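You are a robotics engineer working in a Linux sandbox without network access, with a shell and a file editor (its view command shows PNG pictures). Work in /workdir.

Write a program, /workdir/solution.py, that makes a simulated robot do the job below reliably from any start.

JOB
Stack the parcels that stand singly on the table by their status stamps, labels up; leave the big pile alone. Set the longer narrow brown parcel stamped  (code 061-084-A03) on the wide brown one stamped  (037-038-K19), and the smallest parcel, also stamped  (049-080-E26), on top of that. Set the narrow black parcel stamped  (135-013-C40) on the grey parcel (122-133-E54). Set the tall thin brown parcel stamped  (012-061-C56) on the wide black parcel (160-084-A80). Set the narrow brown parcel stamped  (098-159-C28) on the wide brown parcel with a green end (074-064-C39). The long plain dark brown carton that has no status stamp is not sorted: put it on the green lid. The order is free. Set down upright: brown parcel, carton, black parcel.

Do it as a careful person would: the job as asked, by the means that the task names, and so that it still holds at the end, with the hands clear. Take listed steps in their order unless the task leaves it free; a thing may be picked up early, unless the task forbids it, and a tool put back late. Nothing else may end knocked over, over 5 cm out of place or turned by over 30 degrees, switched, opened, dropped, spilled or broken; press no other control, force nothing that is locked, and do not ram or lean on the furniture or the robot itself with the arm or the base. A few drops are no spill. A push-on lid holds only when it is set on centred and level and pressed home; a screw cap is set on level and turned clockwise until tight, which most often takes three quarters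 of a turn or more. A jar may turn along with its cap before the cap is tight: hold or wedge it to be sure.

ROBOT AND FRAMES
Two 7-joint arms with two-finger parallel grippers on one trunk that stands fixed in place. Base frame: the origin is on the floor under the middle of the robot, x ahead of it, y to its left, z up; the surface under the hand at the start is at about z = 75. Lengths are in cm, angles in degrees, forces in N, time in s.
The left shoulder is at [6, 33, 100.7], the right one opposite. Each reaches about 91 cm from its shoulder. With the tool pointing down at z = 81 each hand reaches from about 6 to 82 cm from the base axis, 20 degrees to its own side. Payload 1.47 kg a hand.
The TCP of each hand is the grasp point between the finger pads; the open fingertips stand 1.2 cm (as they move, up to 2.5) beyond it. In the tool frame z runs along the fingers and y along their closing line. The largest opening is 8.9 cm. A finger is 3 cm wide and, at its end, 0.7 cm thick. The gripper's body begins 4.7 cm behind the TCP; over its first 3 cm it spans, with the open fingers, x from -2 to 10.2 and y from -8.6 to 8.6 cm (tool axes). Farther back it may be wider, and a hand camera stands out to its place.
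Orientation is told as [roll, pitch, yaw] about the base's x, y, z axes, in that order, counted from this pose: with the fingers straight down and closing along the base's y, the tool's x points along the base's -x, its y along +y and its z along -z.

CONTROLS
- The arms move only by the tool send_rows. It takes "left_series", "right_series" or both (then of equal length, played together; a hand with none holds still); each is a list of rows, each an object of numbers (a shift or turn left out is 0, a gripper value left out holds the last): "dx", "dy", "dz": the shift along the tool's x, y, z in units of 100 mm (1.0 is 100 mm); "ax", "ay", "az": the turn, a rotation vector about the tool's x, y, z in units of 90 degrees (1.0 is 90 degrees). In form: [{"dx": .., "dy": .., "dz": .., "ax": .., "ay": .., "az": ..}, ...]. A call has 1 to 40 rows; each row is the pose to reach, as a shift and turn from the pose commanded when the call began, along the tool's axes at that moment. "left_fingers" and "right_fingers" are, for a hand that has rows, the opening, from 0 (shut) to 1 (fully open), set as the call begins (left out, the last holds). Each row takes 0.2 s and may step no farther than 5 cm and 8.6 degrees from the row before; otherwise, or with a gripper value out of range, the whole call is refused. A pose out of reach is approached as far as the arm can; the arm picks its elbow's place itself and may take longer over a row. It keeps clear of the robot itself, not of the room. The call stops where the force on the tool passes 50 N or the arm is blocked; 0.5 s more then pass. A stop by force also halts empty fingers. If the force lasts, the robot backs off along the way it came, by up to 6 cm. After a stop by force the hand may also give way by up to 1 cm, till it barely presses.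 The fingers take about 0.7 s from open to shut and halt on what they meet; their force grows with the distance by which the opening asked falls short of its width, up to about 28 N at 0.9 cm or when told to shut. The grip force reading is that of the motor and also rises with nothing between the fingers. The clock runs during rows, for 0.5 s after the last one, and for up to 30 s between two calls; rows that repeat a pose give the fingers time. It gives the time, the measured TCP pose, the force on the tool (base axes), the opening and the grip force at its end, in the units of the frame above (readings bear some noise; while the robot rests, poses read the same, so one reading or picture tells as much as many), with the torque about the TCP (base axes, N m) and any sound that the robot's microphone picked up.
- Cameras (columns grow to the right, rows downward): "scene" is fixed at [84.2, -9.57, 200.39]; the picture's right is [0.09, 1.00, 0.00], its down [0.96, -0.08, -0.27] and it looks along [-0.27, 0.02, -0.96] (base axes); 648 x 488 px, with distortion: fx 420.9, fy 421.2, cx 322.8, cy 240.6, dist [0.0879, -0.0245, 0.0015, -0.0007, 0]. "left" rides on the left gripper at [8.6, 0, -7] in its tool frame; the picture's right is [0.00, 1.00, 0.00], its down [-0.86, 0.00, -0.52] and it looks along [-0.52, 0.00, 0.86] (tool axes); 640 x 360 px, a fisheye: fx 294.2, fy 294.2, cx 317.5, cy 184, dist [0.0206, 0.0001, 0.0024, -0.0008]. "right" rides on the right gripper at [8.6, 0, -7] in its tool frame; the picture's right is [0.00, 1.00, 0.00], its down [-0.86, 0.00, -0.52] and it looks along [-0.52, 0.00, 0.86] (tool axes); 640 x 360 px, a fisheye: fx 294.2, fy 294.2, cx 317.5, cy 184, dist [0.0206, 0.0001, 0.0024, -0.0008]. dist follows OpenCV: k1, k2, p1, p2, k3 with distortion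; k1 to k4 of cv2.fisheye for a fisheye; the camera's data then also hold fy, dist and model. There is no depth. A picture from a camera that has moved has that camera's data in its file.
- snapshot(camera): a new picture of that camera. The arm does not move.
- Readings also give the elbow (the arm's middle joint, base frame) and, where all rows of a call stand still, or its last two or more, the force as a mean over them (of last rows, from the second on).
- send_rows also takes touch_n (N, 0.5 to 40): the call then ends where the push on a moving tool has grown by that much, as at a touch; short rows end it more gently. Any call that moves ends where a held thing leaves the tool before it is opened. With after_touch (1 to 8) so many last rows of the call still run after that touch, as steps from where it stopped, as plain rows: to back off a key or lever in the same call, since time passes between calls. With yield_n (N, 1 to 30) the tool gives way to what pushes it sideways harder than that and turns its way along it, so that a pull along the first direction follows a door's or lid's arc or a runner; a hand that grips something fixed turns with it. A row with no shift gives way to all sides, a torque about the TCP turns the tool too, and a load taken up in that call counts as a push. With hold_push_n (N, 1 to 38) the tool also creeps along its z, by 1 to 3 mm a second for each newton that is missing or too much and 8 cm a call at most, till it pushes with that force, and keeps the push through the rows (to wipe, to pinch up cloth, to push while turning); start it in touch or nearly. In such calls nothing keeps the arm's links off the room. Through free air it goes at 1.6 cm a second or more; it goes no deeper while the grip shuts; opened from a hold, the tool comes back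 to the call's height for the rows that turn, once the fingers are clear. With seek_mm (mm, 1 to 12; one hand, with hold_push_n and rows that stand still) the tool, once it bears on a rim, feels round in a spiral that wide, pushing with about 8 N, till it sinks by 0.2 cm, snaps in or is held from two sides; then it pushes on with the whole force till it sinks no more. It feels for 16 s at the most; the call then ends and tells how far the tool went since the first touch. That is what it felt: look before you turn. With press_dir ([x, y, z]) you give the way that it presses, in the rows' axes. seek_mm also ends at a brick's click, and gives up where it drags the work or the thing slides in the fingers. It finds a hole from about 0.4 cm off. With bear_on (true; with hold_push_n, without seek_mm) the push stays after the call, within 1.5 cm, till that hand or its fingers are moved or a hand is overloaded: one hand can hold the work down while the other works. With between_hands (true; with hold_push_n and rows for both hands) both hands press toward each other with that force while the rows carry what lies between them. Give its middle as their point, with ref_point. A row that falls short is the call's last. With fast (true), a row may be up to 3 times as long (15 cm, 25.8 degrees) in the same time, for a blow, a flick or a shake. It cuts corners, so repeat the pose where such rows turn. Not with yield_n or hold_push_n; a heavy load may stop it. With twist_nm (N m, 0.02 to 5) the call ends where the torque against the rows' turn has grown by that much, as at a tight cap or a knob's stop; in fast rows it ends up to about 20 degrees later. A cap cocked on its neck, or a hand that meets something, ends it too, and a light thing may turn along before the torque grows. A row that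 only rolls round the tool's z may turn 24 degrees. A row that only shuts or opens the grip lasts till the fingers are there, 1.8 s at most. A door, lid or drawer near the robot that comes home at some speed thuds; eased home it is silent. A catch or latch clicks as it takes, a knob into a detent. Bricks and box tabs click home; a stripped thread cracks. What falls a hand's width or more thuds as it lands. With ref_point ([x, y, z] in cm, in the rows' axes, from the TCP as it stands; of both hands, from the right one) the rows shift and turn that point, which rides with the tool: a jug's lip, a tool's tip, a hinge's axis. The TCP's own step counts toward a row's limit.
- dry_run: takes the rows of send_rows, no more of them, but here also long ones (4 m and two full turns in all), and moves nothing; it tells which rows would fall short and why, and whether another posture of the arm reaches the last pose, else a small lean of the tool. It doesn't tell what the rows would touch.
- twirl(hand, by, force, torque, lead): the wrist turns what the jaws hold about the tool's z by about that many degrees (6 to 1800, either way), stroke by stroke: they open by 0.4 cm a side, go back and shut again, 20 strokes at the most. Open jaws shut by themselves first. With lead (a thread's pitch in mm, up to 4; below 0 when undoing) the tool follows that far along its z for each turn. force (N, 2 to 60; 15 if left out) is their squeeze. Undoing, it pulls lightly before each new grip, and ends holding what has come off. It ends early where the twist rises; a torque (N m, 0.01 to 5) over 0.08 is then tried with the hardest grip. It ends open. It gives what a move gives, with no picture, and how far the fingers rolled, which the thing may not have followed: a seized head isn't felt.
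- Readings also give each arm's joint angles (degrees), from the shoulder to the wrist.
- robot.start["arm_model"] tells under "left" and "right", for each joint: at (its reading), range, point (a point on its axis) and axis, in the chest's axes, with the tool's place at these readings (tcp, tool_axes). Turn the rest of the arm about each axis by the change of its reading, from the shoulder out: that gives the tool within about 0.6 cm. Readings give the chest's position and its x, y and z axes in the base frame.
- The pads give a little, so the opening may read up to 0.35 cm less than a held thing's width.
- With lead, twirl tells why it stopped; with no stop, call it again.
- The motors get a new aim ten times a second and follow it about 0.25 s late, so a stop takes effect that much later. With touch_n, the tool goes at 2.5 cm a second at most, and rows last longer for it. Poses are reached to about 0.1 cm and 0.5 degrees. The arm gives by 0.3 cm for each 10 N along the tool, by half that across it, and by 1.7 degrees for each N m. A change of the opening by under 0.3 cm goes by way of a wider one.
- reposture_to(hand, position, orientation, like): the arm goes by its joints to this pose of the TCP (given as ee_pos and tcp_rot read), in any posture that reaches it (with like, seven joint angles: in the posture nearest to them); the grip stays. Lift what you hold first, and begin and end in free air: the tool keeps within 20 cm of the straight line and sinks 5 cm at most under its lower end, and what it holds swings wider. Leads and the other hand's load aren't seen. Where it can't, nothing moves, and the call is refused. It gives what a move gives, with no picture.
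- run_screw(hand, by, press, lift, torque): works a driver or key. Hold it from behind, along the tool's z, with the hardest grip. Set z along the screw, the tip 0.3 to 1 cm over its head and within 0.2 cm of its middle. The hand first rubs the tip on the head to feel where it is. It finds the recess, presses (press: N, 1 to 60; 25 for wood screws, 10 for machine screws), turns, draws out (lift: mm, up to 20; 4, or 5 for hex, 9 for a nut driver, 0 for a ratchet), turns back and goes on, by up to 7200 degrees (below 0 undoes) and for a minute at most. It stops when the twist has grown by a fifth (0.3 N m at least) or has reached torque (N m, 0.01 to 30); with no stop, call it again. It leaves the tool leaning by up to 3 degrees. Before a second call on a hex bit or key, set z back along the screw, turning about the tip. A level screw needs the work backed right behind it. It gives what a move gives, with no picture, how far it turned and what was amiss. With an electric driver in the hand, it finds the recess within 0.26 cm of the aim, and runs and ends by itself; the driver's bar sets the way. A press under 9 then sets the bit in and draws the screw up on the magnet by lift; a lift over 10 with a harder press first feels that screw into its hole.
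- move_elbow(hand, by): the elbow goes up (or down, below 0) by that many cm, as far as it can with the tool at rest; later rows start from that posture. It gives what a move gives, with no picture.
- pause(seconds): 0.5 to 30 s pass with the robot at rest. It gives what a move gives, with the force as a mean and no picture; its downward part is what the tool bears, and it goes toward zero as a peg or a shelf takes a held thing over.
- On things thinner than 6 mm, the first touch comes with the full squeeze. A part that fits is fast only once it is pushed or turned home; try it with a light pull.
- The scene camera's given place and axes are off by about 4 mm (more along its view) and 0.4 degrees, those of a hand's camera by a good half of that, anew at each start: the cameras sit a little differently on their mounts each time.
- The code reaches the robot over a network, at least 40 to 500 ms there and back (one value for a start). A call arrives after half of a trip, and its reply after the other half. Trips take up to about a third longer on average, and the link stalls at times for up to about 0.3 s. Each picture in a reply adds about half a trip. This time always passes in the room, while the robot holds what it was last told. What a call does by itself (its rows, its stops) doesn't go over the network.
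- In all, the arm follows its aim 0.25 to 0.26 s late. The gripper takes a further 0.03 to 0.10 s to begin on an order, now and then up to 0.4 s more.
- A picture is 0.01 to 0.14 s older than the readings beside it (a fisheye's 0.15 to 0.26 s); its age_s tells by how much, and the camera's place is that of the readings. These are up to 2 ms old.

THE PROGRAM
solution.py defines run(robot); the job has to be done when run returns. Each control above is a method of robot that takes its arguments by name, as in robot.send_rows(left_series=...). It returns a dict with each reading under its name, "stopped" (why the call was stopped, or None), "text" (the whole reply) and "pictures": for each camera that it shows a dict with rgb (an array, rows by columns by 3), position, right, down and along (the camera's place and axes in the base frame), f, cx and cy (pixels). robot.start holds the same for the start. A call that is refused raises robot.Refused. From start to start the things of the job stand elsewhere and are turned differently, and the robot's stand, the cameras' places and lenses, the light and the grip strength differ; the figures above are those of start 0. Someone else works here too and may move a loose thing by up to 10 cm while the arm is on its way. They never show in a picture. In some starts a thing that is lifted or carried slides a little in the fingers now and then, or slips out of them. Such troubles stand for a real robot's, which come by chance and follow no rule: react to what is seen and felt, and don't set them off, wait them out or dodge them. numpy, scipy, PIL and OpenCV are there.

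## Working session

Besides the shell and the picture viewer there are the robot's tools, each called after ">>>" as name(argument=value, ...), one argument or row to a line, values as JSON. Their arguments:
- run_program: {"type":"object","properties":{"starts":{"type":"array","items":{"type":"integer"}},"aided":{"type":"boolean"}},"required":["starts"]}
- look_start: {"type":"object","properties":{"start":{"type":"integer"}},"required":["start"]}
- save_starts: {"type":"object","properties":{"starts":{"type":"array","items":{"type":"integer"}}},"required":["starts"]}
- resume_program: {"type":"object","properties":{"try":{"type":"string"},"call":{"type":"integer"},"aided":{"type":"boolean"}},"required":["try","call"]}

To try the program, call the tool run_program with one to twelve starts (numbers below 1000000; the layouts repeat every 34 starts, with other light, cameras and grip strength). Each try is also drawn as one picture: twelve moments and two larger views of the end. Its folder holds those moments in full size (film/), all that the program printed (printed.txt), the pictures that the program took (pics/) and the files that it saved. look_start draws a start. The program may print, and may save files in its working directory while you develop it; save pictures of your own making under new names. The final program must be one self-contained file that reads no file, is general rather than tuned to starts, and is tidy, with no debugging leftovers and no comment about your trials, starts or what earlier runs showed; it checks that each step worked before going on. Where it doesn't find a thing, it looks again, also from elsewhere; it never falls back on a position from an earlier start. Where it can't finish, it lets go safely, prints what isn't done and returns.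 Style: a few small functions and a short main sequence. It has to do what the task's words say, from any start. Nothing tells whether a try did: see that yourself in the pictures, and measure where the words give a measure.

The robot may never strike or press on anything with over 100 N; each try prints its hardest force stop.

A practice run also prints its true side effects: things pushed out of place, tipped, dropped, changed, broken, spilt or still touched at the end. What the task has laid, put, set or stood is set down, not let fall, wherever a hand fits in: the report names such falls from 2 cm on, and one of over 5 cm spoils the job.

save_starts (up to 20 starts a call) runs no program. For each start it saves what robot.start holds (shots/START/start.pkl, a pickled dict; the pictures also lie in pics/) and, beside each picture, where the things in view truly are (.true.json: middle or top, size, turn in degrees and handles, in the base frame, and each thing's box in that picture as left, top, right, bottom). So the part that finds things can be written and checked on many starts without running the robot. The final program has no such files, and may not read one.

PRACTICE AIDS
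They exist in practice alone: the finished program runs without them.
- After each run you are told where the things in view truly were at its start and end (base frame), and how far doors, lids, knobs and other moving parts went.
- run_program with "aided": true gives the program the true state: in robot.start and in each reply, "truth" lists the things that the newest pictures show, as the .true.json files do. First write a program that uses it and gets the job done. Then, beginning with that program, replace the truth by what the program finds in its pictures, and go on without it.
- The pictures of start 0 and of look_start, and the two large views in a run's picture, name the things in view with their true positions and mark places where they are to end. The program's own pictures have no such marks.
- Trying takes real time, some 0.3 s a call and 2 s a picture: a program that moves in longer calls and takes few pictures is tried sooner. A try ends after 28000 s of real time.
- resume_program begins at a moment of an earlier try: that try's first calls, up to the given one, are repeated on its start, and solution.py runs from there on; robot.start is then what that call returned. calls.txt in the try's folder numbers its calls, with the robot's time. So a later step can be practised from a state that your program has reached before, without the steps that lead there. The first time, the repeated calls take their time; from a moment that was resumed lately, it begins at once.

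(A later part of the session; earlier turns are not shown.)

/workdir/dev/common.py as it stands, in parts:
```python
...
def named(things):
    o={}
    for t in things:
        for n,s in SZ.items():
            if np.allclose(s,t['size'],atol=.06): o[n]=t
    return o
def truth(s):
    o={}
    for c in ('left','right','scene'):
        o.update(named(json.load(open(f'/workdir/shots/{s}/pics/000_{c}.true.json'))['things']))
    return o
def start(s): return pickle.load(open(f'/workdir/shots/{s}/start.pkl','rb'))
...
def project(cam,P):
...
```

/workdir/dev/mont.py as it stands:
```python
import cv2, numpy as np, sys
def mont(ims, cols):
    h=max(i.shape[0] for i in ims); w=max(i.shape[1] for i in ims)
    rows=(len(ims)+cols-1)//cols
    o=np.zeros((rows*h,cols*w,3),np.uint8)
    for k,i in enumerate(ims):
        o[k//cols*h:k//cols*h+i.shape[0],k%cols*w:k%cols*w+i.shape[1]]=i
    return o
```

View /workdir/runs/002_start0/film.png

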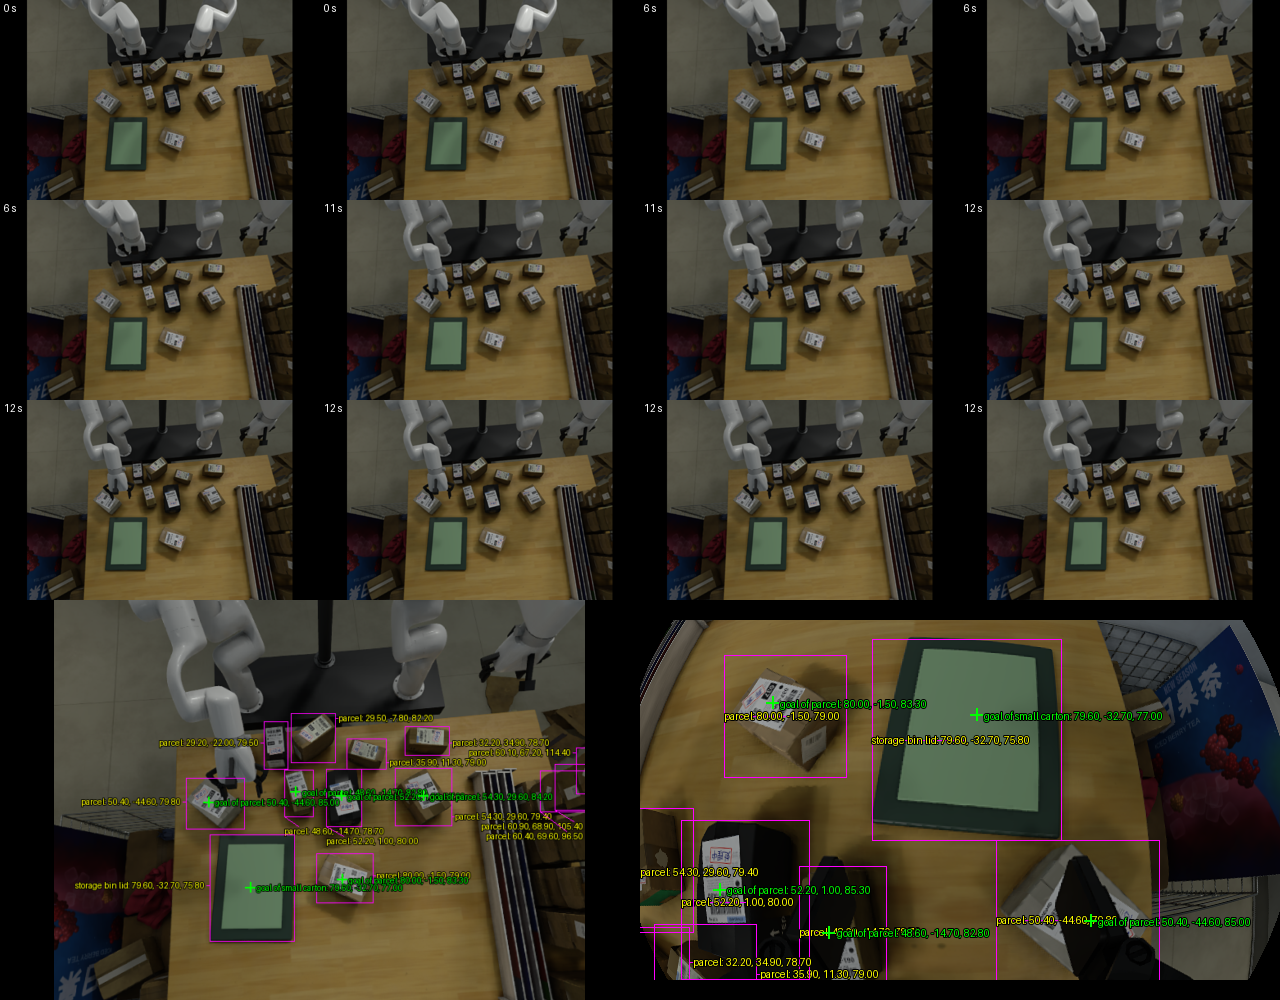

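```bash
cd /workdir; cat > dev/kin.py <<'E'
import numpy as np, cv2
from scipy.spatial.transform import Rotation as Rot
def spin(axis,deg): return cv2.Rodrigues(np.radians(deg)*np.asarray(axis,float))[0]
def frame(p,R=np.eye(3)):
    T=np.eye(4); T[:3,:3]=R; T[:3,3]=p; return T
DOWN=np.diag([-1.,1,-1])
class Arm:
    def __init__(s,st,hand):
        m=st['arm_model'][hand]; c=np.array(st['chest position'])
        s.at=np.array(m['at']); s.rng=np.array(m['range']); s.pt=np.array(m['point'])+c; s.ax=np.array(m['axis'])
        s.T=frame(np.array(m['tcp'])+c,np.array(m['tool_axes']).T)
    def fk(s,q):
        R=np.eye(3); t=np.zeros(3); P=[];A=[]
        for p,a,d in zip(s.pt,s.ax,q-s.at):
            P.append(R@p+t); A.append(R@a); S=spin(a,d); t=t+R@(p-S@p); R=R@S
        return frame(t,R)@s.T,np.array(P),np.array(A)
    def ik(s,T,q,n=60):
        q=np.array(q,float)
        for i in range(n):
            F,P,A=s.fk(q)
            e=np.r_[T[:3,3]-F[:3,3],20*cv2.Rodrigues(T[:3,:3]@F[:3,:3].T)[0].ravel()]
            if np.linalg.norm(e)<.05: return q
            J=np.vstack([np.cross(A,F[:3,3]-P).T,20*A.T])
            d=np.degrees(J.T@np.linalg.solve(J@J.T+2*np.eye(6),e))
            q=np.clip(q+d*min(1,20/abs(d).max()),s.rng[:,0]+2,s.rng[:,1]-2)
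        return None
E
python3 - <<'E'
import sys; sys.path.insert(0,'dev')
from common import *; from kin import *
st=start(0)
np.set_printoptions(precision=2,suppress=True)
for h in('left','right'):
    a=Arm(st,h); F,P,A=a.fk(np.zeros(7)); print(h,F,P,A,sep='\n')
a=Arm(st,'right'); print(a.fk(np.array([32.3, -25.3, -30.1, 143.6, -43.5, 17.3, 36.8]))[0])
for q4 in (0,10,20,23,25,30,40,50): 
    F,P,A=a.fk(np.array([0,0,0,q4,0,0,0.])); print(q4,np.linalg.norm(P[5]-P[0]))
for s in range(20):
    t=truth(s); 
    f=lambda n,y:np.hypot(t[n]['centre'][0]-6,t[n]['centre'][1]-y)
    print(s,'K19 %.1f %.1f  A03 %.1f %.1f lid %.1f E54 %.1f A80 %.1f %.1f C39 %.1f'%(f('K19',33),f('K19',-33),f('A03',33),f('A03',-33),f('lid',-33),f('E54',-33),f('A80',33),f('A80',-33),f('C39',33)))
import glob
for s in range(20):
  for c in ('scene','left'):
    for o in json.load(open(f'shots/{s}/pics/000_{c}.true.json'))['things']:
        if not named([o]): print(s,o)
E
```

```text
left
[[ -1.    -0.    -0.    -4.08]
 [  0.    -1.    -0.    33.01]
 [ -0.    -0.     1.   188.94]
 [  0.     0.     0.     1.  ]]
[[  6.01  33.01 100.7 ]
 [  6.01  33.01 100.7 ]
 [  6.01  33.01 130.  ]
 [ 11.26  33.01 130.  ]
 [  3.51  33.01 164.25]
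 [  3.51  33.01 164.25]
 [ -4.08  33.01 173.96]]
[[ 0.  0. -1.]
 [ 0.  1.  0.]
 [-0. -0. -1.]
 [ 0.  1.  0.]
 [-0.  0. -1.]
 [ 0.  1. -0.]
 [ 0.  0. -1.]]
right
[[ -1.     0.    -0.    -4.09]
 [ -0.    -1.    -0.   -33.  ]
 [ -0.    -0.     1.   188.92]
 [  0.     0.     0.     1.  ]]
[[  6.01 -32.99 100.7 ]
 [  6.01 -32.99 100.7 ]
 [  6.01 -32.99 130.  ]
 [ 11.26 -32.99 130.  ]
 [  3.51 -32.99 164.24]
 [  3.51 -32.99 164.24]
 [ -4.09 -32.99 173.94]]
[[ 0.  0.  1.]
 [-0.  1.  0.]
 [ 0. -0.  1.]
 [-0.  1. -0.]
 [ 0. -0.  1.]
 [-0.  1.  0.]
 [-0. -0.  1.]]
[[  0.71  -0.     0.71  55.  ]
 [ -0.    -1.     0.   -30.02]
 [  0.71  -0.    -0.71 105.  ]
 [  0.     0.     0.     1.  ]]
0 63.59018708253295
10 64.46576024392778
20 64.85409700945914
23 64.87503626111598
25 64.8644601236913
30 64.7521801377773
40 64.16080134387087
50 63.084556634663855
0 K19 81.6 80.4  A03 64.0 46.4 lid 73.6 E54 45.9 A80 56.2 57.4 C39 48.4
1 K19 81.4 78.9  A03 72.1 50.8 lid 91.1 E54 50.3 A80 63.3 63.2 C39 58.6
2 K19 76.5 78.7  A03 62.5 46.8 lid 72.1 E54 43.8 A80 57.4 66.2 C39 47.4
3 K19 84.7 84.5  A03 68.4 52.8 lid 85.4 E54 53.6 A80 61.9 67.2 C39 55.1
4 K19 80.9 77.5  A03 66.9 45.8 lid 74.0 E54 43.3 A80 54.7 57.6 C39 47.6
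5 K19 84.8 95.2  A03 68.9 66.0 lid 87.0 E54 60.4 A80 64.1 78.9 C39 61.3
6 K19 74.7 80.0  A03 62.0 46.2 lid 81.6 E54 41.6 A80 49.5 60.3 C39 45.0
7 K19 81.2 79.6  A03 71.8 49.7 lid 79.7 E54 50.4 A80 62.5 62.3 C39 52.3
8 K19 80.3 76.8  A03 69.6 49.7 lid 83.8 E54 48.3 A80 60.9 62.4 C39 62.8
9 K19 91.9 84.1  A03 77.8 51.5 lid 94.4 E54 49.3 A80 70.5 66.0 C39 60.7
10 K19 79.9 86.2  A03 59.4 57.1 lid 79.8 E54 49.6 A80 54.5 66.5 C39 57.8
11 K19 89.7 88.2  A03 74.8 62.0 lid 88.0 E54 46.2 A80 71.2 72.1 C39 64.2
12 K19 76.2 87.5  A03 54.1 54.1 lid 78.6 E54 43.1 A80 47.9 66.4 C39 50.3
13 K19 88.8 91.3  A03 69.7 55.6 lid 82.9 E54 51.4 A80 65.7 72.8 C39 58.6
14 K19 80.3 92.5  A03 59.5 63.5 lid 85.2 E54 53.8 A80 57.6 80.0 C39 54.3
15 K19 85.3 96.4  A03 63.7 60.1 lid 86.4 E54 50.2 A80 61.9 79.2 C39 54.2
16 K19 82.8 86.0  A03 61.3 48.6 lid 82.0 E54 47.0 A80 63.1 70.4 C39 57.8
17 K19 81.2 79.1  A03 72.6 53.0 lid 84.3 E54 51.4 A80 63.1 63.5 C39 60.8
18 K19 84.5 85.4  A03 70.4 59.7 lid 88.2 E54 54.1 A80 63.4 69.4 C39 58.6
19 K19 84.7 88.7  A03 61.0 49.8 lid 84.1 E54 50.9 A80 57.8 71.0 C39 55.0
```

```bash
cd /workdir; cat > solution.py <<'E'
import numpy as np
from scipy.spatial.transform import Rotation as Rot
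def run(robot):
    def rep(h,p,o,like=None):
        try:
            r=robot.reposture_to(hand=h,position=p,orientation=o,**({'like':like} if like else {}))
            print(h,p,o,r[h+'_ee_pos'],r[h+'_tcp_rot'],r[h+'_joint angles'],r[h+'_elbow'],r['time'],r['stopped'])
        except robot.Refused as e: print('refused',h,p,o,e)
    rep('right',[40,-30,115],[0,0,180],[0,0,0,100,0,90,0])
    rep('left',[45,15,112],[0,0,-90],[0,0,0,100,0,90,0])
    # right camera level, looking along +y at the left hand
    rep('right',[45,-12,113],[0,121,-90],[0,0,0,100,0,90,0])
    robot.snapshot(camera='right')
    rep('left',[45,15,112],[0,0,180],[0,0,0,100,0,90,0])
    robot.snapshot(camera='right')
    rep('left',[45,15,112],[0,0,-90],[0,0,0,100,0,90,0])
    r=robot.send_rows(left_series=[{}]*4,left_fingers=.8); print(r['text'])
    robot.snapshot(camera='right')
    robot.snapshot(camera='left')
    r=robot.send_rows(left_series=[{}]*4,left_fingers=0); print(r['text'])
    robot.snapshot(camera='right')
    robot.snapshot(camera='left')
    rep('left',[30,35,120],[0,0,180],[0,0,0,100,0,90,0])
    rep('right',[65,-33,95],[0,60,180],[0,30,0,60,0,30,0])
    robot.snapshot(camera='right')
    rep('right',[72,-33,88],[0,45,180],[0,30,0,60,0,30,0])
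    robot.snapshot(camera='right')
    rep('left',[30,35,120],[0,80,200],[0,0,0,100,0,90,0])
    robot.snapshot(camera='left')
    robot.snapshot(camera='scene')
E
```

```text
(no output)
```

>>> run_program(
  starts=[0],
  aided=true,
)

```text
start 0: the program ran to its end; ended at 38 s after 21 calls; force stops 0; side effects: none; picture: runs/003_start0/film.png
truly, at the start (base frame, cm): parcel middle [48.6, -14.7, 78.7], turned -170.0 degrees; parcel middle [80.0, -1.5, 79.0], turned -120.0 degrees; parcel middle [35.9, 11.3, 79.0], turned -114.0 degrees; small carton middle [28.3, -36.4, 78.7], turned 17.0 degrees; storage bin lid middle [79.6, -32.7, 75.8], turned 85.0 degrees; parcel middle [29.2, -22.0, 79.5], turned 0.0 degrees; parcel middle [50.4, -44.6, 79.8], turned -133.0 degrees; parcel middle [29.5, -7.8, 82.2], turned -58.0 degrees; parcel middle [52.2, 1.0, 80.0], turned 0.0 degrees; parcel middle [32.2, 34.9, 78.7], turned 80.0 degrees; parcel middle [54.3, 29.6, 79.4], turned 25.0 degrees
truly, at the end (base frame, cm): parcel middle [48.6, -14.7, 78.7], turned -170.0 degrees; parcel middle [80.0, -1.5, 79.0], turned -120.0 degrees; parcel middle [35.9, 11.3, 79.0], turned -114.0 degrees; small carton middle [28.3, -36.4, 78.7], turned 17.0 degrees; storage bin lid middle [79.6, -32.7, 75.8], turned 85.0 degrees; parcel middle [29.2, -22.0, 79.5], turned 0.0 degrees; parcel middle [50.4, -44.6, 79.8], turned -133.0 degrees; parcel middle [29.5, -7.8, 82.2], turned -58.0 degrees; parcel middle [52.2, 1.0, 80.0], turned 0.0 degrees; parcel middle [32.2, 34.9, 78.7], turned 80.0 degrees; parcel middle [54.3, 29.6, 79.4], turned 25.0 degrees; parcel middle [60.1, 67.2, 114.4], turned -97.0 degrees
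-0.2, -179.8] [1.8, -9.0, 20.6, 100.9, 3.0, 87.9, 22.2] [6.21, 31.23, 130.4] 12.5 None
left [45, 15, 112] [0, 0, -90] [45.01, 15.01, 111.96] [0.1, -0.1, -89.8] [-72.9, -44.3, 62.5, 98.2, 39.4, 102.4, 81.3] [4.91, 13.25, 123.33] 15.6 None
time: 17.5
left_ee_pos: [44.98, 14.99, 111.99]
left_tcp_rot: [0.1, -0.1, -90.0]
left_wrist_force: [0.3, -0.2, -0.9]
left_mean force: [-0.09, -0.27, 0.22]
left_ft_torque: [0.01, -0.02, 0.0]
left_finger_gap: 7.08
left_grip_force: 0.0
left_joint angles: [-72.8, -44.3, 62.4, 98.3, 39.4, 102.4, 81.2]
left_elbow: [4.67, 14.01, 123.26]
right_ee_pos: [39.99, -29.99, 115.01]
right_tcp_rot: [-0.1, -0.1, 179.9]
right_wrist_force: [0.0, 0.4, 0.9]
right_mean force: [0.01, -0.08, -0.13]
right_ft_torque: [0.0, 0.04, -0.01]
right_finger_gap: 8.87
right_grip_force: 0.1
right_joint angles: [5.6, -23.9, -0.4, 110.0, -0.1, 94.0, 5.3]
right_elbow: [-1.05, -33.81, 129.59]
left joints allow a turn about the tool's z of: [280.0, -110.0]
chest position: [0.01, 0.01, 100.7]
chest axes: [[1.0, 0.0, 0.0], [0.0, 1.0, 0.0], [0.0, 0.0, 1.0]]
time: 20.8
left_ee_pos: [44.98, 15.0, 111.99]
left_tcp_rot: [0.1, -0.1, -90.0]
left_wrist_force: [0.3, 0.9, 0.2]
left_mean force: [0.04, 0.08, 0.11]
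left_ft_torque: [0.01, 0.02, -0.02]
left_finger_gap: 0.0
left_grip_force: 22.7
left_joint angles: [-72.8, -44.3, 62.4, 98.3, 39.4, 102.4, 81.2]
left_elbow: [4.67, 14.01, 123.26]
right_ee_pos: [39.99, -29.99, 115.01]
right_tcp_rot: [-0.1, -0.1, 179.9]
right_wrist_force: [-0.1, 0.1, -0.7]
right_mean force: [0.0, -0.06, 0.12]
right_ft_torque: [-0.03, -0.03, 0.02]
right_finger_gap: 8.87
right_grip_force: 0.0
right_joint angles: [5.6, -23.9, -0.4, 109.9, -0.1, 94.0, 5.3]
right_elbow: [-1.05, -33.81, 129.59]
left joints allow a turn about the tool's z of: [280.0, -110.0]
chest position: [0.01, 0.01, 100.7]
chest axes: [[1.0, 0.0, 0.0], [0.0, 1.0, 0.0], [0.0, 0.0, 1.0]]
left [30, 35, 120] [0, 0, 180] [29.98, 35.02, 119.95] [0.2, 0.0, 179.9] [-5.0, -38.0, 0.0, 110.6, 0.2, 107.4, -5.1] [-7.68, 31.83, 127.04] 24.7 None
right [65, -33, 95] [0, 60, 180] [64.98, -32.99, 94.96] [-0.3, 60.0, 179.6] [-45.7, 21.1, 54.9, 138.9, 25.1, -36.7, -31.9] [18.63, -39.59, 127.04] 28.3 None
right [72, -33, 88] [0, 45, 180] [71.97, -33.01, 87.93] [-0.2, 45.0, 179.8] [2.8, 28.3, -11.8, 114.2, -52.7, -11.9, 50.8] [24.55, -33.14, 124.38] 31.5 None
left [30, 35, 120] [0, 80, 200] [29.96, 35.01, 119.95] [1.3, 80.1, -158.6] [26.1, -63.6, 21.8, 152.6, 120.8, -56.4, -95.5] [-16.76, 41.8, 118.27] 36.3 None
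```

```bash
cd /workdir; head -8 runs/003_start0/printed.txt; ls runs/003_start0/pics; python3 - <<'E'
import sys,glob; sys.path.insert(0,'dev')
from mont import *
fs=sorted(glob.glob('runs/003_start0/pics/*.png'))[3:]
ims=[np.clip(cv2.imread(f)*1.5,0,255).astype(np.uint8)[:400] for f in fs]
cv2.imwrite('dev/a.png',mont(ims,3))
E
```

```text
right [40, -30, 115] [0, 0, 180] [39.98, -29.99, 115.03] [-0.1, -0.1, 179.8] [5.5, -23.9, -0.4, 109.9, -0.1, 94.1, 5.4] [-1.05, -33.81, 129.59] 3.7 None
left [45, 15, 112] [0, 0, -90] [44.99, 14.99, 111.98] [-0.1, 0.1, -90.3] [-72.8, -43.8, 62.8, 98.0, 39.0, 102.4, 81.2] [5.04, 13.9, 123.27] 9.1 None
refused right [45, -12, 113] [0, 121, -90] it found no way there; nothing moved
left [45, 15, 112] [0, 0, 180] [45.01, 15.03, 111.99] [-0.2, -0.2, -179.8] [1.8, -9.0, 20.6, 100.9, 3.0, 87.9, 22.2] [6.21, 31.23, 130.4] 12.5 None
left [45, 15, 112] [0, 0, -90] [45.01, 15.01, 111.96] [0.1, -0.1, -89.8] [-72.9, -44.3, 62.5, 98.2, 39.4, 102.4, 81.3] [4.91, 13.25, 123.33] 15.6 None
time: 17.5
left_ee_pos: [44.98, 14.99, 111.99]
left_tcp_rot: [0.1, -0.1, -90.0]
000_left.json
000_left.png
000_right.json
000_right.png
000_scene.json
000_scene.png
005_right.json
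005_right.png
007_right.json
007_right.png
011_right.json
011_right.png
012_left.json
012_left.png
015_right.json
015_right.png
016_left.json
016_left.png
020_right.json
020_right.png
022_right.json
022_right.png
025_left.json
025_left.png
026_scene.json
026_scene.png
```

View /workdir/dev/a.png

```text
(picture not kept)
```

```bash
cd /workdir; cat > solution.py <<'E'
import numpy as np, json
from scipy.spatial.transform import Rotation as Rot
def run(robot):
    def rep(h,p,o,like=None):
        try:
            r=robot.reposture_to(hand=h,position=[float(v) for v in p],orientation=[float(v) for v in o],**({'like':like} if like else {}))
            print(h,p,o,r[h+'_ee_pos'],r[h+'_tcp_rot'],r[h+'_joint angles'],r[h+'_elbow'],r['time'],r['stopped']); return True
        except robot.Refused as e: print('refused',h,p,o,e)
    N=[0,0,0,100,0,90,0]
    rep('right',[35,-35,115],[0,0,180],N)
    rep('left',[50,15,118],[0,0,-90],N)
    rep('right',[50,-10,108],[0,90,-90],N)
    robot.snapshot(camera='right')
    robot.send_rows(left_series=[{}]*4,left_fingers=.8)
    robot.snapshot(camera='right')
    robot.send_rows(left_series=[{}]*4,left_fingers=1)
    rep('left',[50,15,118],[0,0,180],N)
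    robot.snapshot(camera='right')
    rep('right',[30,-40,115],[0,0,180],N)
    rep('left',[30,35,115],[0,0,180],N)
    for h,sg in (('right',-1),('left',1)):
      for t in robot.start['truth']:
        if 'lid' in t['name'] or (t['centre'][1]>-3)!=(sg>0): continue
        c=np.array(t['centre']); a=np.arctan2(c[1]-33*sg,c[0]-6); u=np.array([np.cos(a),np.sin(a),0])
        # camera straight above the parcel, looking down
        z=max(t['foot_top_z'][1]+9,96)
        p=c-u*3.8; p[2]=z
        if rep(h,p,[0,31,np.degrees(a)+180],[-sg*np.degrees(a),0,0,100,0,60,0]): robot.snapshot(camera=h)
        robot.send_rows(**{h+'_series':[dict(dz=-.4*k) for k in (1,2,3)]})
      rep(h,[30,38*sg,115],[0,0,180],N)
E
```

```text
(no output)
```

>>> run_program(
  starts=[0,4,11],
  aided=true,
)

```text
start 0: the program ran to its end; ended at 83 s after 42 calls; force stops 0; side effects: none; picture: runs/004_start0/film.png
truly, at the start (base frame, cm): parcel middle [48.6, -14.7, 78.7], turned -170.0 degrees; parcel middle [80.0, -1.5, 79.0], turned -120.0 degrees; parcel middle [35.9, 11.3, 79.0], turned -114.0 degrees; small carton middle [28.3, -36.4, 78.7], turned 17.0 degrees; storage bin lid middle [79.6, -32.7, 75.8], turned 85.0 degrees; parcel middle [29.2, -22.0, 79.5], turned 0.0 degrees; parcel middle [50.4, -44.6, 79.8], turned -133.0 degrees; parcel middle [29.5, -7.8, 82.2], turned -58.0 degrees; parcel middle [52.2, 1.0, 80.0], turned 0.0 degrees; parcel middle [32.2, 34.9, 78.7], turned 80.0 degrees; parcel middle [54.3, 29.6, 79.4], turned 25.0 degrees
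truly, at the end (base frame, cm): parcel middle [48.6, -14.7, 78.7], turned -170.0 degrees; parcel middle [80.0, -1.5, 79.0], turned -120.0 degrees; parcel middle [35.9, 11.3, 79.0], turned -114.0 degrees; small carton middle [28.3, -36.4, 78.7], turned 17.0 degrees; storage bin lid middle [79.6, -32.7, 75.8], turned 85.0 degrees; parcel middle [29.2, -22.0, 79.5], turned 0.0 degrees; parcel middle [50.4, -44.6, 79.8], turned -133.0 degrees; parcel middle [29.5, -7.8, 82.2], turned -58.0 degrees; parcel middle [52.2, 1.0, 80.0], turned 0.0 degrees; parcel middle [32.2, 34.9, 78.7], turned 80.0 degrees; parcel middle [54.3, 29.6, 79.4], turned 25.0 degrees; parcel middle [60.1, 67.2, 114.4], turned -97.0 degrees; parcel middle [60.9, 68.9, 105.4], turned -86.0 degrees
, -0.4, 121.2, -0.4, 99.5, -16.0] [-8.52, -29.13, 126.3] 25.7 None
left [30, 35, 115] [0, 0, 180] [30.09, 34.92, 114.98] [0.1, -0.1, 179.9] [-5.9, -42.0, 0.7, 121.8, 0.5, 100.3, -5.4] [-9.56, 31.24, 126.12] 28.4 None
right [ 45.10852193 -16.1998603   96.        ] [0, 31, np.float64(203.24727000874316)] [45.12, -16.15, 95.97] [0.1, 30.7, -157.0] [67.3, -34.2, -45.9, 151.7, -49.9, 29.7, 36.4] [4.29, -46.58, 127.16] 31.1 None
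refused right [ 24.54341197 -35.82724667  96.        ] [0, 31, np.float64(171.33108174796126)] it found no way there; nothing moved
right [ 25.76639916 -23.6280004   96.        ] [0, 31, np.float64(205.3674044624696)] [25.74, -23.62, 96.04] [-0.3, 31.0, -154.8] [96.2, -64.0, -21.2, 164.6, 130.2, -67.3, -105.5] [10.61, -56.96, 117.91] 39.2 None
right [ 46.72340636 -43.63944851  96.        ] [0, 31, np.float64(165.35811545876663)] [46.71, -43.64, 96.0] [-0.2, 31.0, 165.5] [-57.2, -35.1, 44.6, 152.8, 50.3, 29.7, -36.6] [1.64, -19.52, 126.6] 45.3 None
right [ 26.90836967 -10.57910997  98.5       ] [0, 31, np.float64(226.99924622138028)] [26.86, -10.55, 98.49] [0.4, 31.1, -132.8] [16.9, -69.2, 28.8, 167.8, 42.5, 52.0, -30.7] [-19.37, -38.13, 115.65] 49.7 None
right [30, -38, 115] [0, 0, 180] [29.98, -38.06, 115.0] [-0.5, 0.0, 180.0] [-12.5, -41.4, 0.1, 121.5, 0.6, 100.0, -12.3] [-9.32, -29.74, 126.56] 53.5 None
left [76.55590979  0.10569071 96.        ] [0, 31, np.float64(155.004303627671)] [76.6, 0.22, 96.04] [0.0, 30.8, 155.2] [23.6, 43.3, 2.0, 67.9, -2.1, 38.0, 1.2] [27.75, 23.17, 118.37] 57.0 None
left [32.82458047 13.53199344 96.        ] [0, 31, np.float64(144.0296373219651)] [32.82, 13.51, 96.01] [0.0, 31.1, 143.9] [-2.9, -64.0, 40.1, 166.4, 56.8, 48.8, -39.6] [-18.3, 28.29, 116.97] 63.4 None
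left [49.07615658  3.16370107 96.        ] [0, 31, np.float64(145.29195072747734)] [49.03, 3.19, 96.03] [0.1, 31.1, 145.3] [33.5, -5.5, 1.2, 137.4, 0.7, 17.0, -0.7] [7.83, 31.51, 130.46] 68.6 None
left [28.40995289 34.62514926 96.        ] [0, 31, np.float64(184.14777653808088)] [28.42, 34.59, 96.01] [-0.1, 31.1, -176.0] [12.0, -100.8, -14.4, 181.1, -23.4, 69.9, 17.2] [-23.02, 40.42, 100.33] 74.0 None
left [50.50938009 29.86683453 96.        ] [0, 31, np.float64(175.9733988637501)] [50.57, 29.83, 95.96] [0.0, 30.8, 175.8] [50.4, -29.1, -48.2, 148.5, -46.6, 26.7, 33.7] [2.09, 44.05, 128.01] 78.5 None
left [30, 38, 115] [0, 0, 180] [30.07, 37.99, 114.95] [0.0, 0.1, 179.9] [-11.7, -41.5, 0.0, 121.6, 0.0, 99.7, -11.8] [-8.96, 29.81, 126.25] 82.7 None

start 4: the program ran to its end; ended at 64 s after 42 calls; force stops 0; side effects: none; picture: runs/004_start4/film.png
truly, at the start (base frame, cm): parcel middle [49.3, -18.0, 78.7], turned 0.0 degrees; parcel middle [77.9, -4.0, 79.0], turned 173.0 degrees; parcel middle [31.4, 15.5, 79.0], turned -139.0 degrees; small carton middle [31.2, -55.3, 78.7], turned -175.0 degrees; storage bin lid middle [79.3, -43.4, 75.8], turned -84.0 degrees; parcel middle [30.1, -24.8, 79.5], turned 58.0 degrees; parcel middle [49.3, -33.7, 79.8], turned 82.0 degrees; parcel middle [28.2, -6.2, 82.2], turned 169.0 degrees; parcel middle [51.4, 2.5, 80.0], turned -108.0 degrees; parcel middle [33.0, 33.0, 78.7], turned 4.0 degrees; parcel middle [52.3, 22.0, 79.4], turned 0.0 degrees
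truly, at the end (base frame, cm): parcel middle [49.3, -18.0, 78.7], turned 0.0 degrees; parcel middle [77.9, -4.0, 79.0], turned 173.0 degrees; parcel middle [31.4, 15.5, 79.0], turned -139.0 degrees; small carton middle [31.2, -55.3, 78.7], turned -175.0 degrees; storage bin lid middle [79.3, -43.4, 75.8], turned -84.0 degrees; parcel middle [30.1, -24.8, 79.5], turned 58.0 degrees; parcel middle [49.3, -33.7, 79.8], turned 82.0 degrees; parcel middle [28.2, -6.2, 82.2], turned 169.0 degrees; parcel middle [51.4, 2.5, 80.0], turned -108.0 degrees; parcel middle [33.0, 33.0, 78.7], turned 4.0 degrees; parcel middle [52.3, 22.0, 79.4], turned 0.0 degrees
, 0.2, -179.9] [-15.4, -40.9, -0.4, 121.3, -0.4, 99.4, -15.9] [-8.57, -28.99, 126.17] 22.9 None
left [30, 35, 115] [0, 0, 180] [29.99, 35.01, 114.99] [0.0, 0.1, -179.9] [-6.2, -42.4, 0.7, 122.0, 0.5, 100.2, -5.5] [-9.85, 31.07, 125.72] 24.8 None
right [ 45.70934879 -19.24387455  96.        ] [0, 31, np.float64(199.1071251964957)] [45.68, -19.22, 96.02] [0.1, 30.9, -160.8] [62.0, -35.6, -45.0, 152.9, -50.3, 30.0, 36.2] [2.71, -47.29, 126.63] 27.2 None
right [74.37585952 -5.42141967 96.        ] [0, 31, np.float64(201.96609151289334)] [74.42, -5.39, 96.01] [0.1, 30.8, -157.9] [22.6, 33.7, -0.8, 83.7, 0.8, 31.8, -0.6] [25.03, -25.27, 122.3] 31.4 None
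right [ 28.35424419 -52.78173197  96.        ] [0, 31, np.float64(138.49372156363503)] [28.41, -52.8, 96.04] [0.0, 30.9, 138.6] [-10.0, -72.3, -33.1, 171.6, -48.8, 52.5, 33.8] [-20.78, -31.03, 113.89] 36.9 None
refused right [ 26.50253662 -26.02403318  96.        ] [0, 31, np.float64(198.79081865354388)] it found no way there; nothing moved
right [ 45.50049647 -33.63857616  96.        ] [0, 31, np.float64(179.07382096460387)] [45.5, -33.66, 96.03] [0.1, 30.9, 179.3] [-35.7, -39.3, 37.7, 157.6, 46.2, 30.3, -33.2] [-4.52, -21.27, 126.06] 41.8 None
right [25.7759021  -9.12638845 98.5       ] [0, 31, np.float64(230.3630694200467)] [25.72, -9.07, 98.52] [0.2, 30.7, -129.7] [20.1, -67.5, 28.9, 167.0, 42.2, 51.4, -30.4] [-18.84, -39.62, 116.29] 45.2 None
right [30, -38, 115] [0, 0, 180] [30.03, -38.05, 115.03] [-0.5, 0.2, -179.9] [-10.7, -41.4, -1.0, 121.5, -0.1, 99.9, -11.5] [-9.21, -30.0, 125.93] 48.1 None
left [28.27079902 17.65594556 96.        ] [0, 31, np.float64(145.4340760168289)] [28.29, 17.62, 95.99] [-0.2, 30.9, 145.5] [22.1, -77.7, 15.0, 177.5, 22.5, 50.0, -15.0] [-20.24, 41.95, 112.19] 50.1 None
left [48.24571102  4.61907079 96.        ] [0, 31, np.float64(146.10655074376515)] [48.23, 4.58, 95.99] [0.0, 30.9, 146.2] [-3.1, -10.1, 37.9, 139.7, 16.3, 17.9, -11.8] [5.09, 29.78, 130.32] 53.9 None
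left [29.2 33.  96. ] [0, 31, np.float64(180.0)] [29.23, 32.98, 96.03] [0.0, 31.2, -180.0] [10.6, -96.3, -10.6, 181.1, -16.8, 64.6, 12.0] [-23.11, 39.5, 102.39] 57.4 None
left [48.60290844 22.87835869 96.        ] [0, 31, np.float64(166.63538883000672)] [48.61, 22.82, 95.95] [0.1, 30.8, 166.8] [-31.4, -30.9, 46.9, 150.0, 47.7, 27.5, -34.4] [-2.2, 23.12, 127.66] 61.0 None
left [30, 38, 115] [0, 0, 180] [29.96, 38.07, 114.96] [0.1, 0.1, 179.9] [-11.7, -41.6, -0.2, 121.6, 0.0, 99.9, -12.0] [-8.94, 29.89, 125.9] 64.1 None

start 11: the program ran to its end; ended at 73 s after 42 calls; force stops 0; side effects: none; picture: runs/004_start11/film.png
truly, at the start (base frame, cm): parcel middle [64.8, -13.3, 78.7], turned 175.0 degrees; parcel middle [88.6, -2.0, 79.0], turned -90.0 degrees; parcel middle [41.6, 11.7, 79.0], turned 109.0 degrees; small carton middle [42.7, -51.5, 78.7], turned 0.0 degrees; storage bin lid middle [93.9, -36.0, 75.8], turned -176.0 degrees; parcel middle [49.8, -24.4, 79.5], turned 0.0 degrees; parcel middle [51.8, -39.4, 79.8], turned 0.0 degrees; parcel middle [34.9, -8.5, 82.2], turned -138.0 degrees; parcel middle [69.6, 1.0, 80.0], turned 0.0 degrees; parcel middle [39.5, 29.6, 78.7], turned -129.0 degrees; parcel middle [68.9, 20.0, 79.4], turned -174.0 degrees
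truly, at the end (base frame, cm): parcel middle [64.8, -13.3, 78.7], turned 175.0 degrees; parcel middle [88.6, -2.0, 79.0], turned -90.0 degrees; parcel middle [41.6, 11.7, 79.0], turned 109.0 degrees; small carton middle [42.7, -51.5, 78.7], turned 0.0 degrees; storage bin lid middle [93.9, -36.0, 75.8], turned -176.0 degrees; parcel middle [49.8, -24.4, 79.5], turned 0.0 degrees; parcel middle [51.8, -39.4, 79.8], turned 0.0 degrees; parcel middle [34.9, -8.5, 82.2], turned -138.0 degrees; parcel middle [69.6, 1.0, 80.0], turned 0.0 degrees; parcel middle [39.5, 29.6, 78.7], turned -129.0 degrees; parcel middle [68.9, 20.0, 79.4], turned -174.0 degrees; parcel middle [60.1, 67.2, 114.4], turned -97.0 degrees; parcel middle [60.9, 68.9, 105.4], turned -86.0 degrees
-0.4, 121.1, -0.3, 99.5, -15.8] [-8.48, -29.04, 126.27] 25.0 None
left [30, 35, 115] [0, 0, 180] [29.99, 35.03, 115.01] [-0.1, 0.0, 179.8] [-6.1, -42.3, 0.7, 122.0, 0.4, 100.3, -5.7] [-9.66, 31.18, 126.03] 27.1 None
right [ 61.19684603 -14.50717914  96.        ] [0, 31, np.float64(198.5226016553775)] [61.2, -14.54, 95.95] [0.2, 30.8, -161.6] [13.1, 5.1, 5.4, 125.1, -1.9, 19.0, 1.7] [13.62, -30.59, 129.31] 29.6 None
right [ 39.30674234 -49.78950227  96.        ] [0, 31, np.float64(153.24791212218747)] [39.29, -49.83, 95.95] [-0.1, 31.0, 153.1] [17.7, -52.4, -45.7, 159.6, -59.5, 42.0, 41.9] [-12.8, -42.99, 121.48] 33.6 None
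right [ 46.07119699 -25.1321394   96.        ] [0, 31, np.float64(191.10854216275246)] [46.05, -25.09, 95.96] [0.0, 31.1, -169.0] [-25.0, -36.0, 39.1, 155.6, 45.9, 28.3, -32.8] [-5.37, -24.26, 126.86] 38.1 None
right [ 48.03656609 -38.87410531  96.        ] [0, 31, np.float64(172.04511355074936)] [48.1, -38.92, 95.98] [-0.3, 31.0, 171.8] [30.4, -32.0, -41.1, 152.9, -44.5, 26.4, 32.2] [-2.95, -42.18, 127.59] 42.7 None
right [ 32.00141599 -10.9572771   98.5       ] [0, 31, np.float64(220.289640171949)] [32.01, -10.98, 98.5] [-0.1, 31.1, -139.9] [3.0, -60.5, 35.3, 162.6, 49.6, 48.4, -35.7] [-17.48, -31.4, 118.79] 47.2 None
right [30, -38, 115] [0, 0, 180] [30.0, -38.03, 115.0] [-0.5, 0.1, 179.9] [-11.8, -41.5, -0.3, 121.6, 0.3, 100.0, -11.9] [-9.23, -30.04, 125.91] 50.7 None
refused left [85.10114346 -0.51743367 96.        ] [0, 31, np.float64(157.03622694014544)] it found no way there; nothing moved
left [38.33910473 13.65104127 96.        ] [0, 31, np.float64(149.10730061981383)] [38.29, 13.63, 96.0] [-0.1, 31.1, 149.1] [-7.5, -47.4, 41.2, 160.0, 53.3, 36.3, -37.4] [-12.34, 27.14, 123.18] 55.0 None
left [66.20545727  2.70794603 96.        ] [0, 31, np.float64(153.29098988085)] [66.19, 2.69, 95.97] [-0.1, 31.1, 153.3] [55.8, 24.7, -32.3, 102.2, 25.6, 27.0, -17.0] [17.31, 21.04, 125.29] 59.7 None
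left [35.71942148 29.98370051 96.        ] [0, 31, np.float64(174.20475003948255)] [35.75, 30.02, 96.06] [0.0, 31.1, 174.1] [36.7, -72.3, -32.8, 171.7, -48.5, 52.0, 33.3] [-13.64, 50.7, 113.46] 64.2 None
left [65.17864858 20.76911873 96.        ] [0, 31, np.float64(168.3226797764915)] [65.2, 20.76, 96.0] [-0.1, 31.0, 168.4] [50.3, 11.6, -39.1, 119.7, 17.2, 20.9, -12.3] [14.84, 27.6, 128.67] 69.0 None
left [30, 38, 115] [0, 0, 180] [30.01, 38.0, 114.97] [-0.2, 0.3, 180.0] [-11.8, -41.8, 0.0, 121.8, -0.1, 99.6, -11.8] [-9.27, 29.78, 125.95] 73.0 None
```

```bash
cd /workdir; head -5 runs/004_start4/printed.txt; ls runs/004_start4/pics | tr '\n' ' '; python3 - <<'E'
import sys,glob,json; sys.path.insert(0,'dev')
from mont import *; from common import *
from kin import *
def load(f):
    c=json.load(open(f[:-4]+'.json')); c={k:(np.array(v) if isinstance(v,list) else v) for k,v in c.items()}; c['rgb']=cv2.imread(f)[...,::-1].copy(); return c
fs=sorted(glob.glob('runs/004_start4/pics/*.png'))[3:6]
ims=[]
for f in fs:
    c=load(f); ppc=20
    u,v=np.meshgrid(np.arange(-15,15,1/ppc),np.arange(25,-4,-1/ppc))
    uv=project(c,np.stack([50+u,15+0*u,118+v],-1)).astype(np.float32)
    i=cv2.remap(c['rgb'],uv[...,0],uv[...,1],cv2.INTER_CUBIC)[...,::-1]; i=(255*(i/255)**.6).astype(np.uint8).copy()
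    for k in range(-14,15,2):
        for m in range(-4,25,2): cv2.circle(i,(int((k+15)*ppc),int((25-m)*ppc)),1+(k==0 or m==0),(0,0,255),-1)
    ims.append(i)
cv2.imwrite('dev/a.png',mont(ims,3))
E
```

```text
right [35, -35, 115] [0, 0, 180] [34.98, -34.99, 115.03] [0.0, -0.1, 179.8] [-1.1, -33.2, -1.8, 116.6, -1.0, 96.7, -2.5] [-5.61, -32.89, 128.28] 3.4 None
left [50, 15, 118] [0, 0, -90] [49.96, 14.99, 117.96] [0.1, 0.1, -90.2] [-90.6, -29.5, 82.6, 75.2, 30.6, 106.3, 90.2] [11.34, 19.46, 126.35] 8.7 None
right [50, -10, 108] [0, 90, -90] [49.97, -10.01, 108.02] [136.8, 89.7, 46.8] [-77.8, 69.3, 98.3, 132.3, 32.1, 36.3, -104.0] [16.9, -58.61, 111.67] 11.9 None
left [50, 15, 118] [0, 0, 180] [50.05, 14.94, 117.95] [0.0, 0.0, 180.0] [20.4, 4.2, 2.0, 76.6, -0.2, 99.1, 22.4] [12.91, 30.49, 129.7] 18.7 None
right [30, -40, 115] [0, 0, 180] [29.97, -39.99, 114.98] [0.2, 0.2, -179.9] [-15.4, -40.9, -0.4, 121.3, -0.4, 99.4, -15.9] [-8.57, -28.99, 126.17] 22.9 None
000_left.json 000_left.png 000_right.json 000_right.png 000_scene.json 000_scene.png 005_right.json 005_right.png 008_right.json 008_right.png 011_right.json 011_right.png 016_right.json 016_right.png 020_right.json 020_right.png 024_right.json 024_right.png 029_right.json 029_right.png 033_right.json 033_right.png 038_left.json 038_left.png 042_left.json 042_left.png 045_left.json 045_left.png 049_left.json 049_left.png 
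```

View /workdir/dev/a.png

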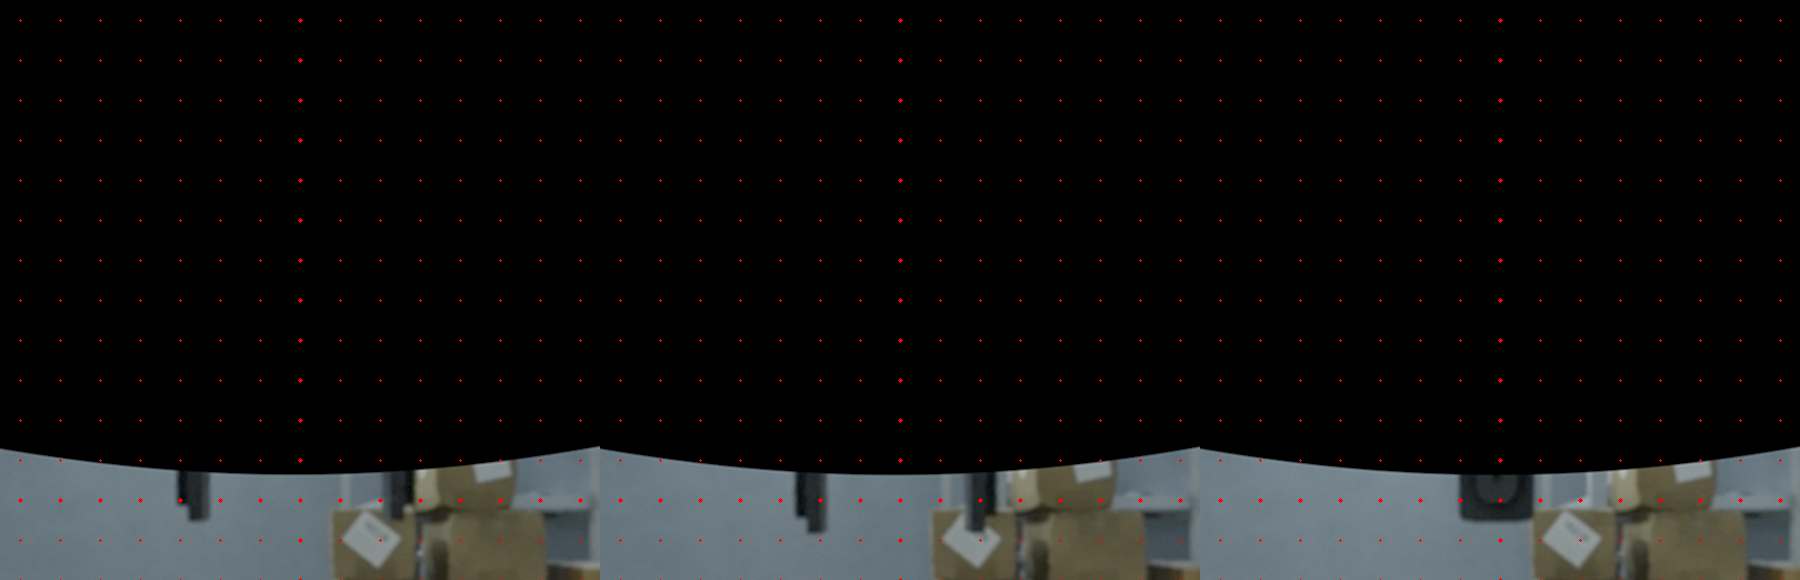

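```bash
cd /workdir; cat > solution.py <<'E'
def run(robot):
    def rep(h,p,o,like=None):
        try:
            r=robot.reposture_to(hand=h,position=[float(v) for v in p],orientation=[float(v) for v in o],**({'like':like} if like else {}))
            print(h,p,o,r[h+'_ee_pos'],r[h+'_joint angles']); return True
        except robot.Refused as e: print('refused',h,p,o,e)
    N=[0,0,0,100,0,90,0]
    rep('right',[35,-35,115],[0,0,180],N)
    rep('left',[50,22,105],[0,0,-90],N)
    rep('right',[50,-10,106],[0,105,-90],N) or rep('right',[50,-10,112],[0,90,-90],N)
    robot.snapshot(camera='right')
    robot.send_rows(left_series=[{}]*4,left_fingers=.8)
    robot.snapshot(camera='right')
    robot.send_rows(left_series=[{}]*4,left_fingers=1)
    rep('left',[50,22,105],[0,0,180],N)
    robot.snapshot(camera='right')
E
```

```text
(no output)
```

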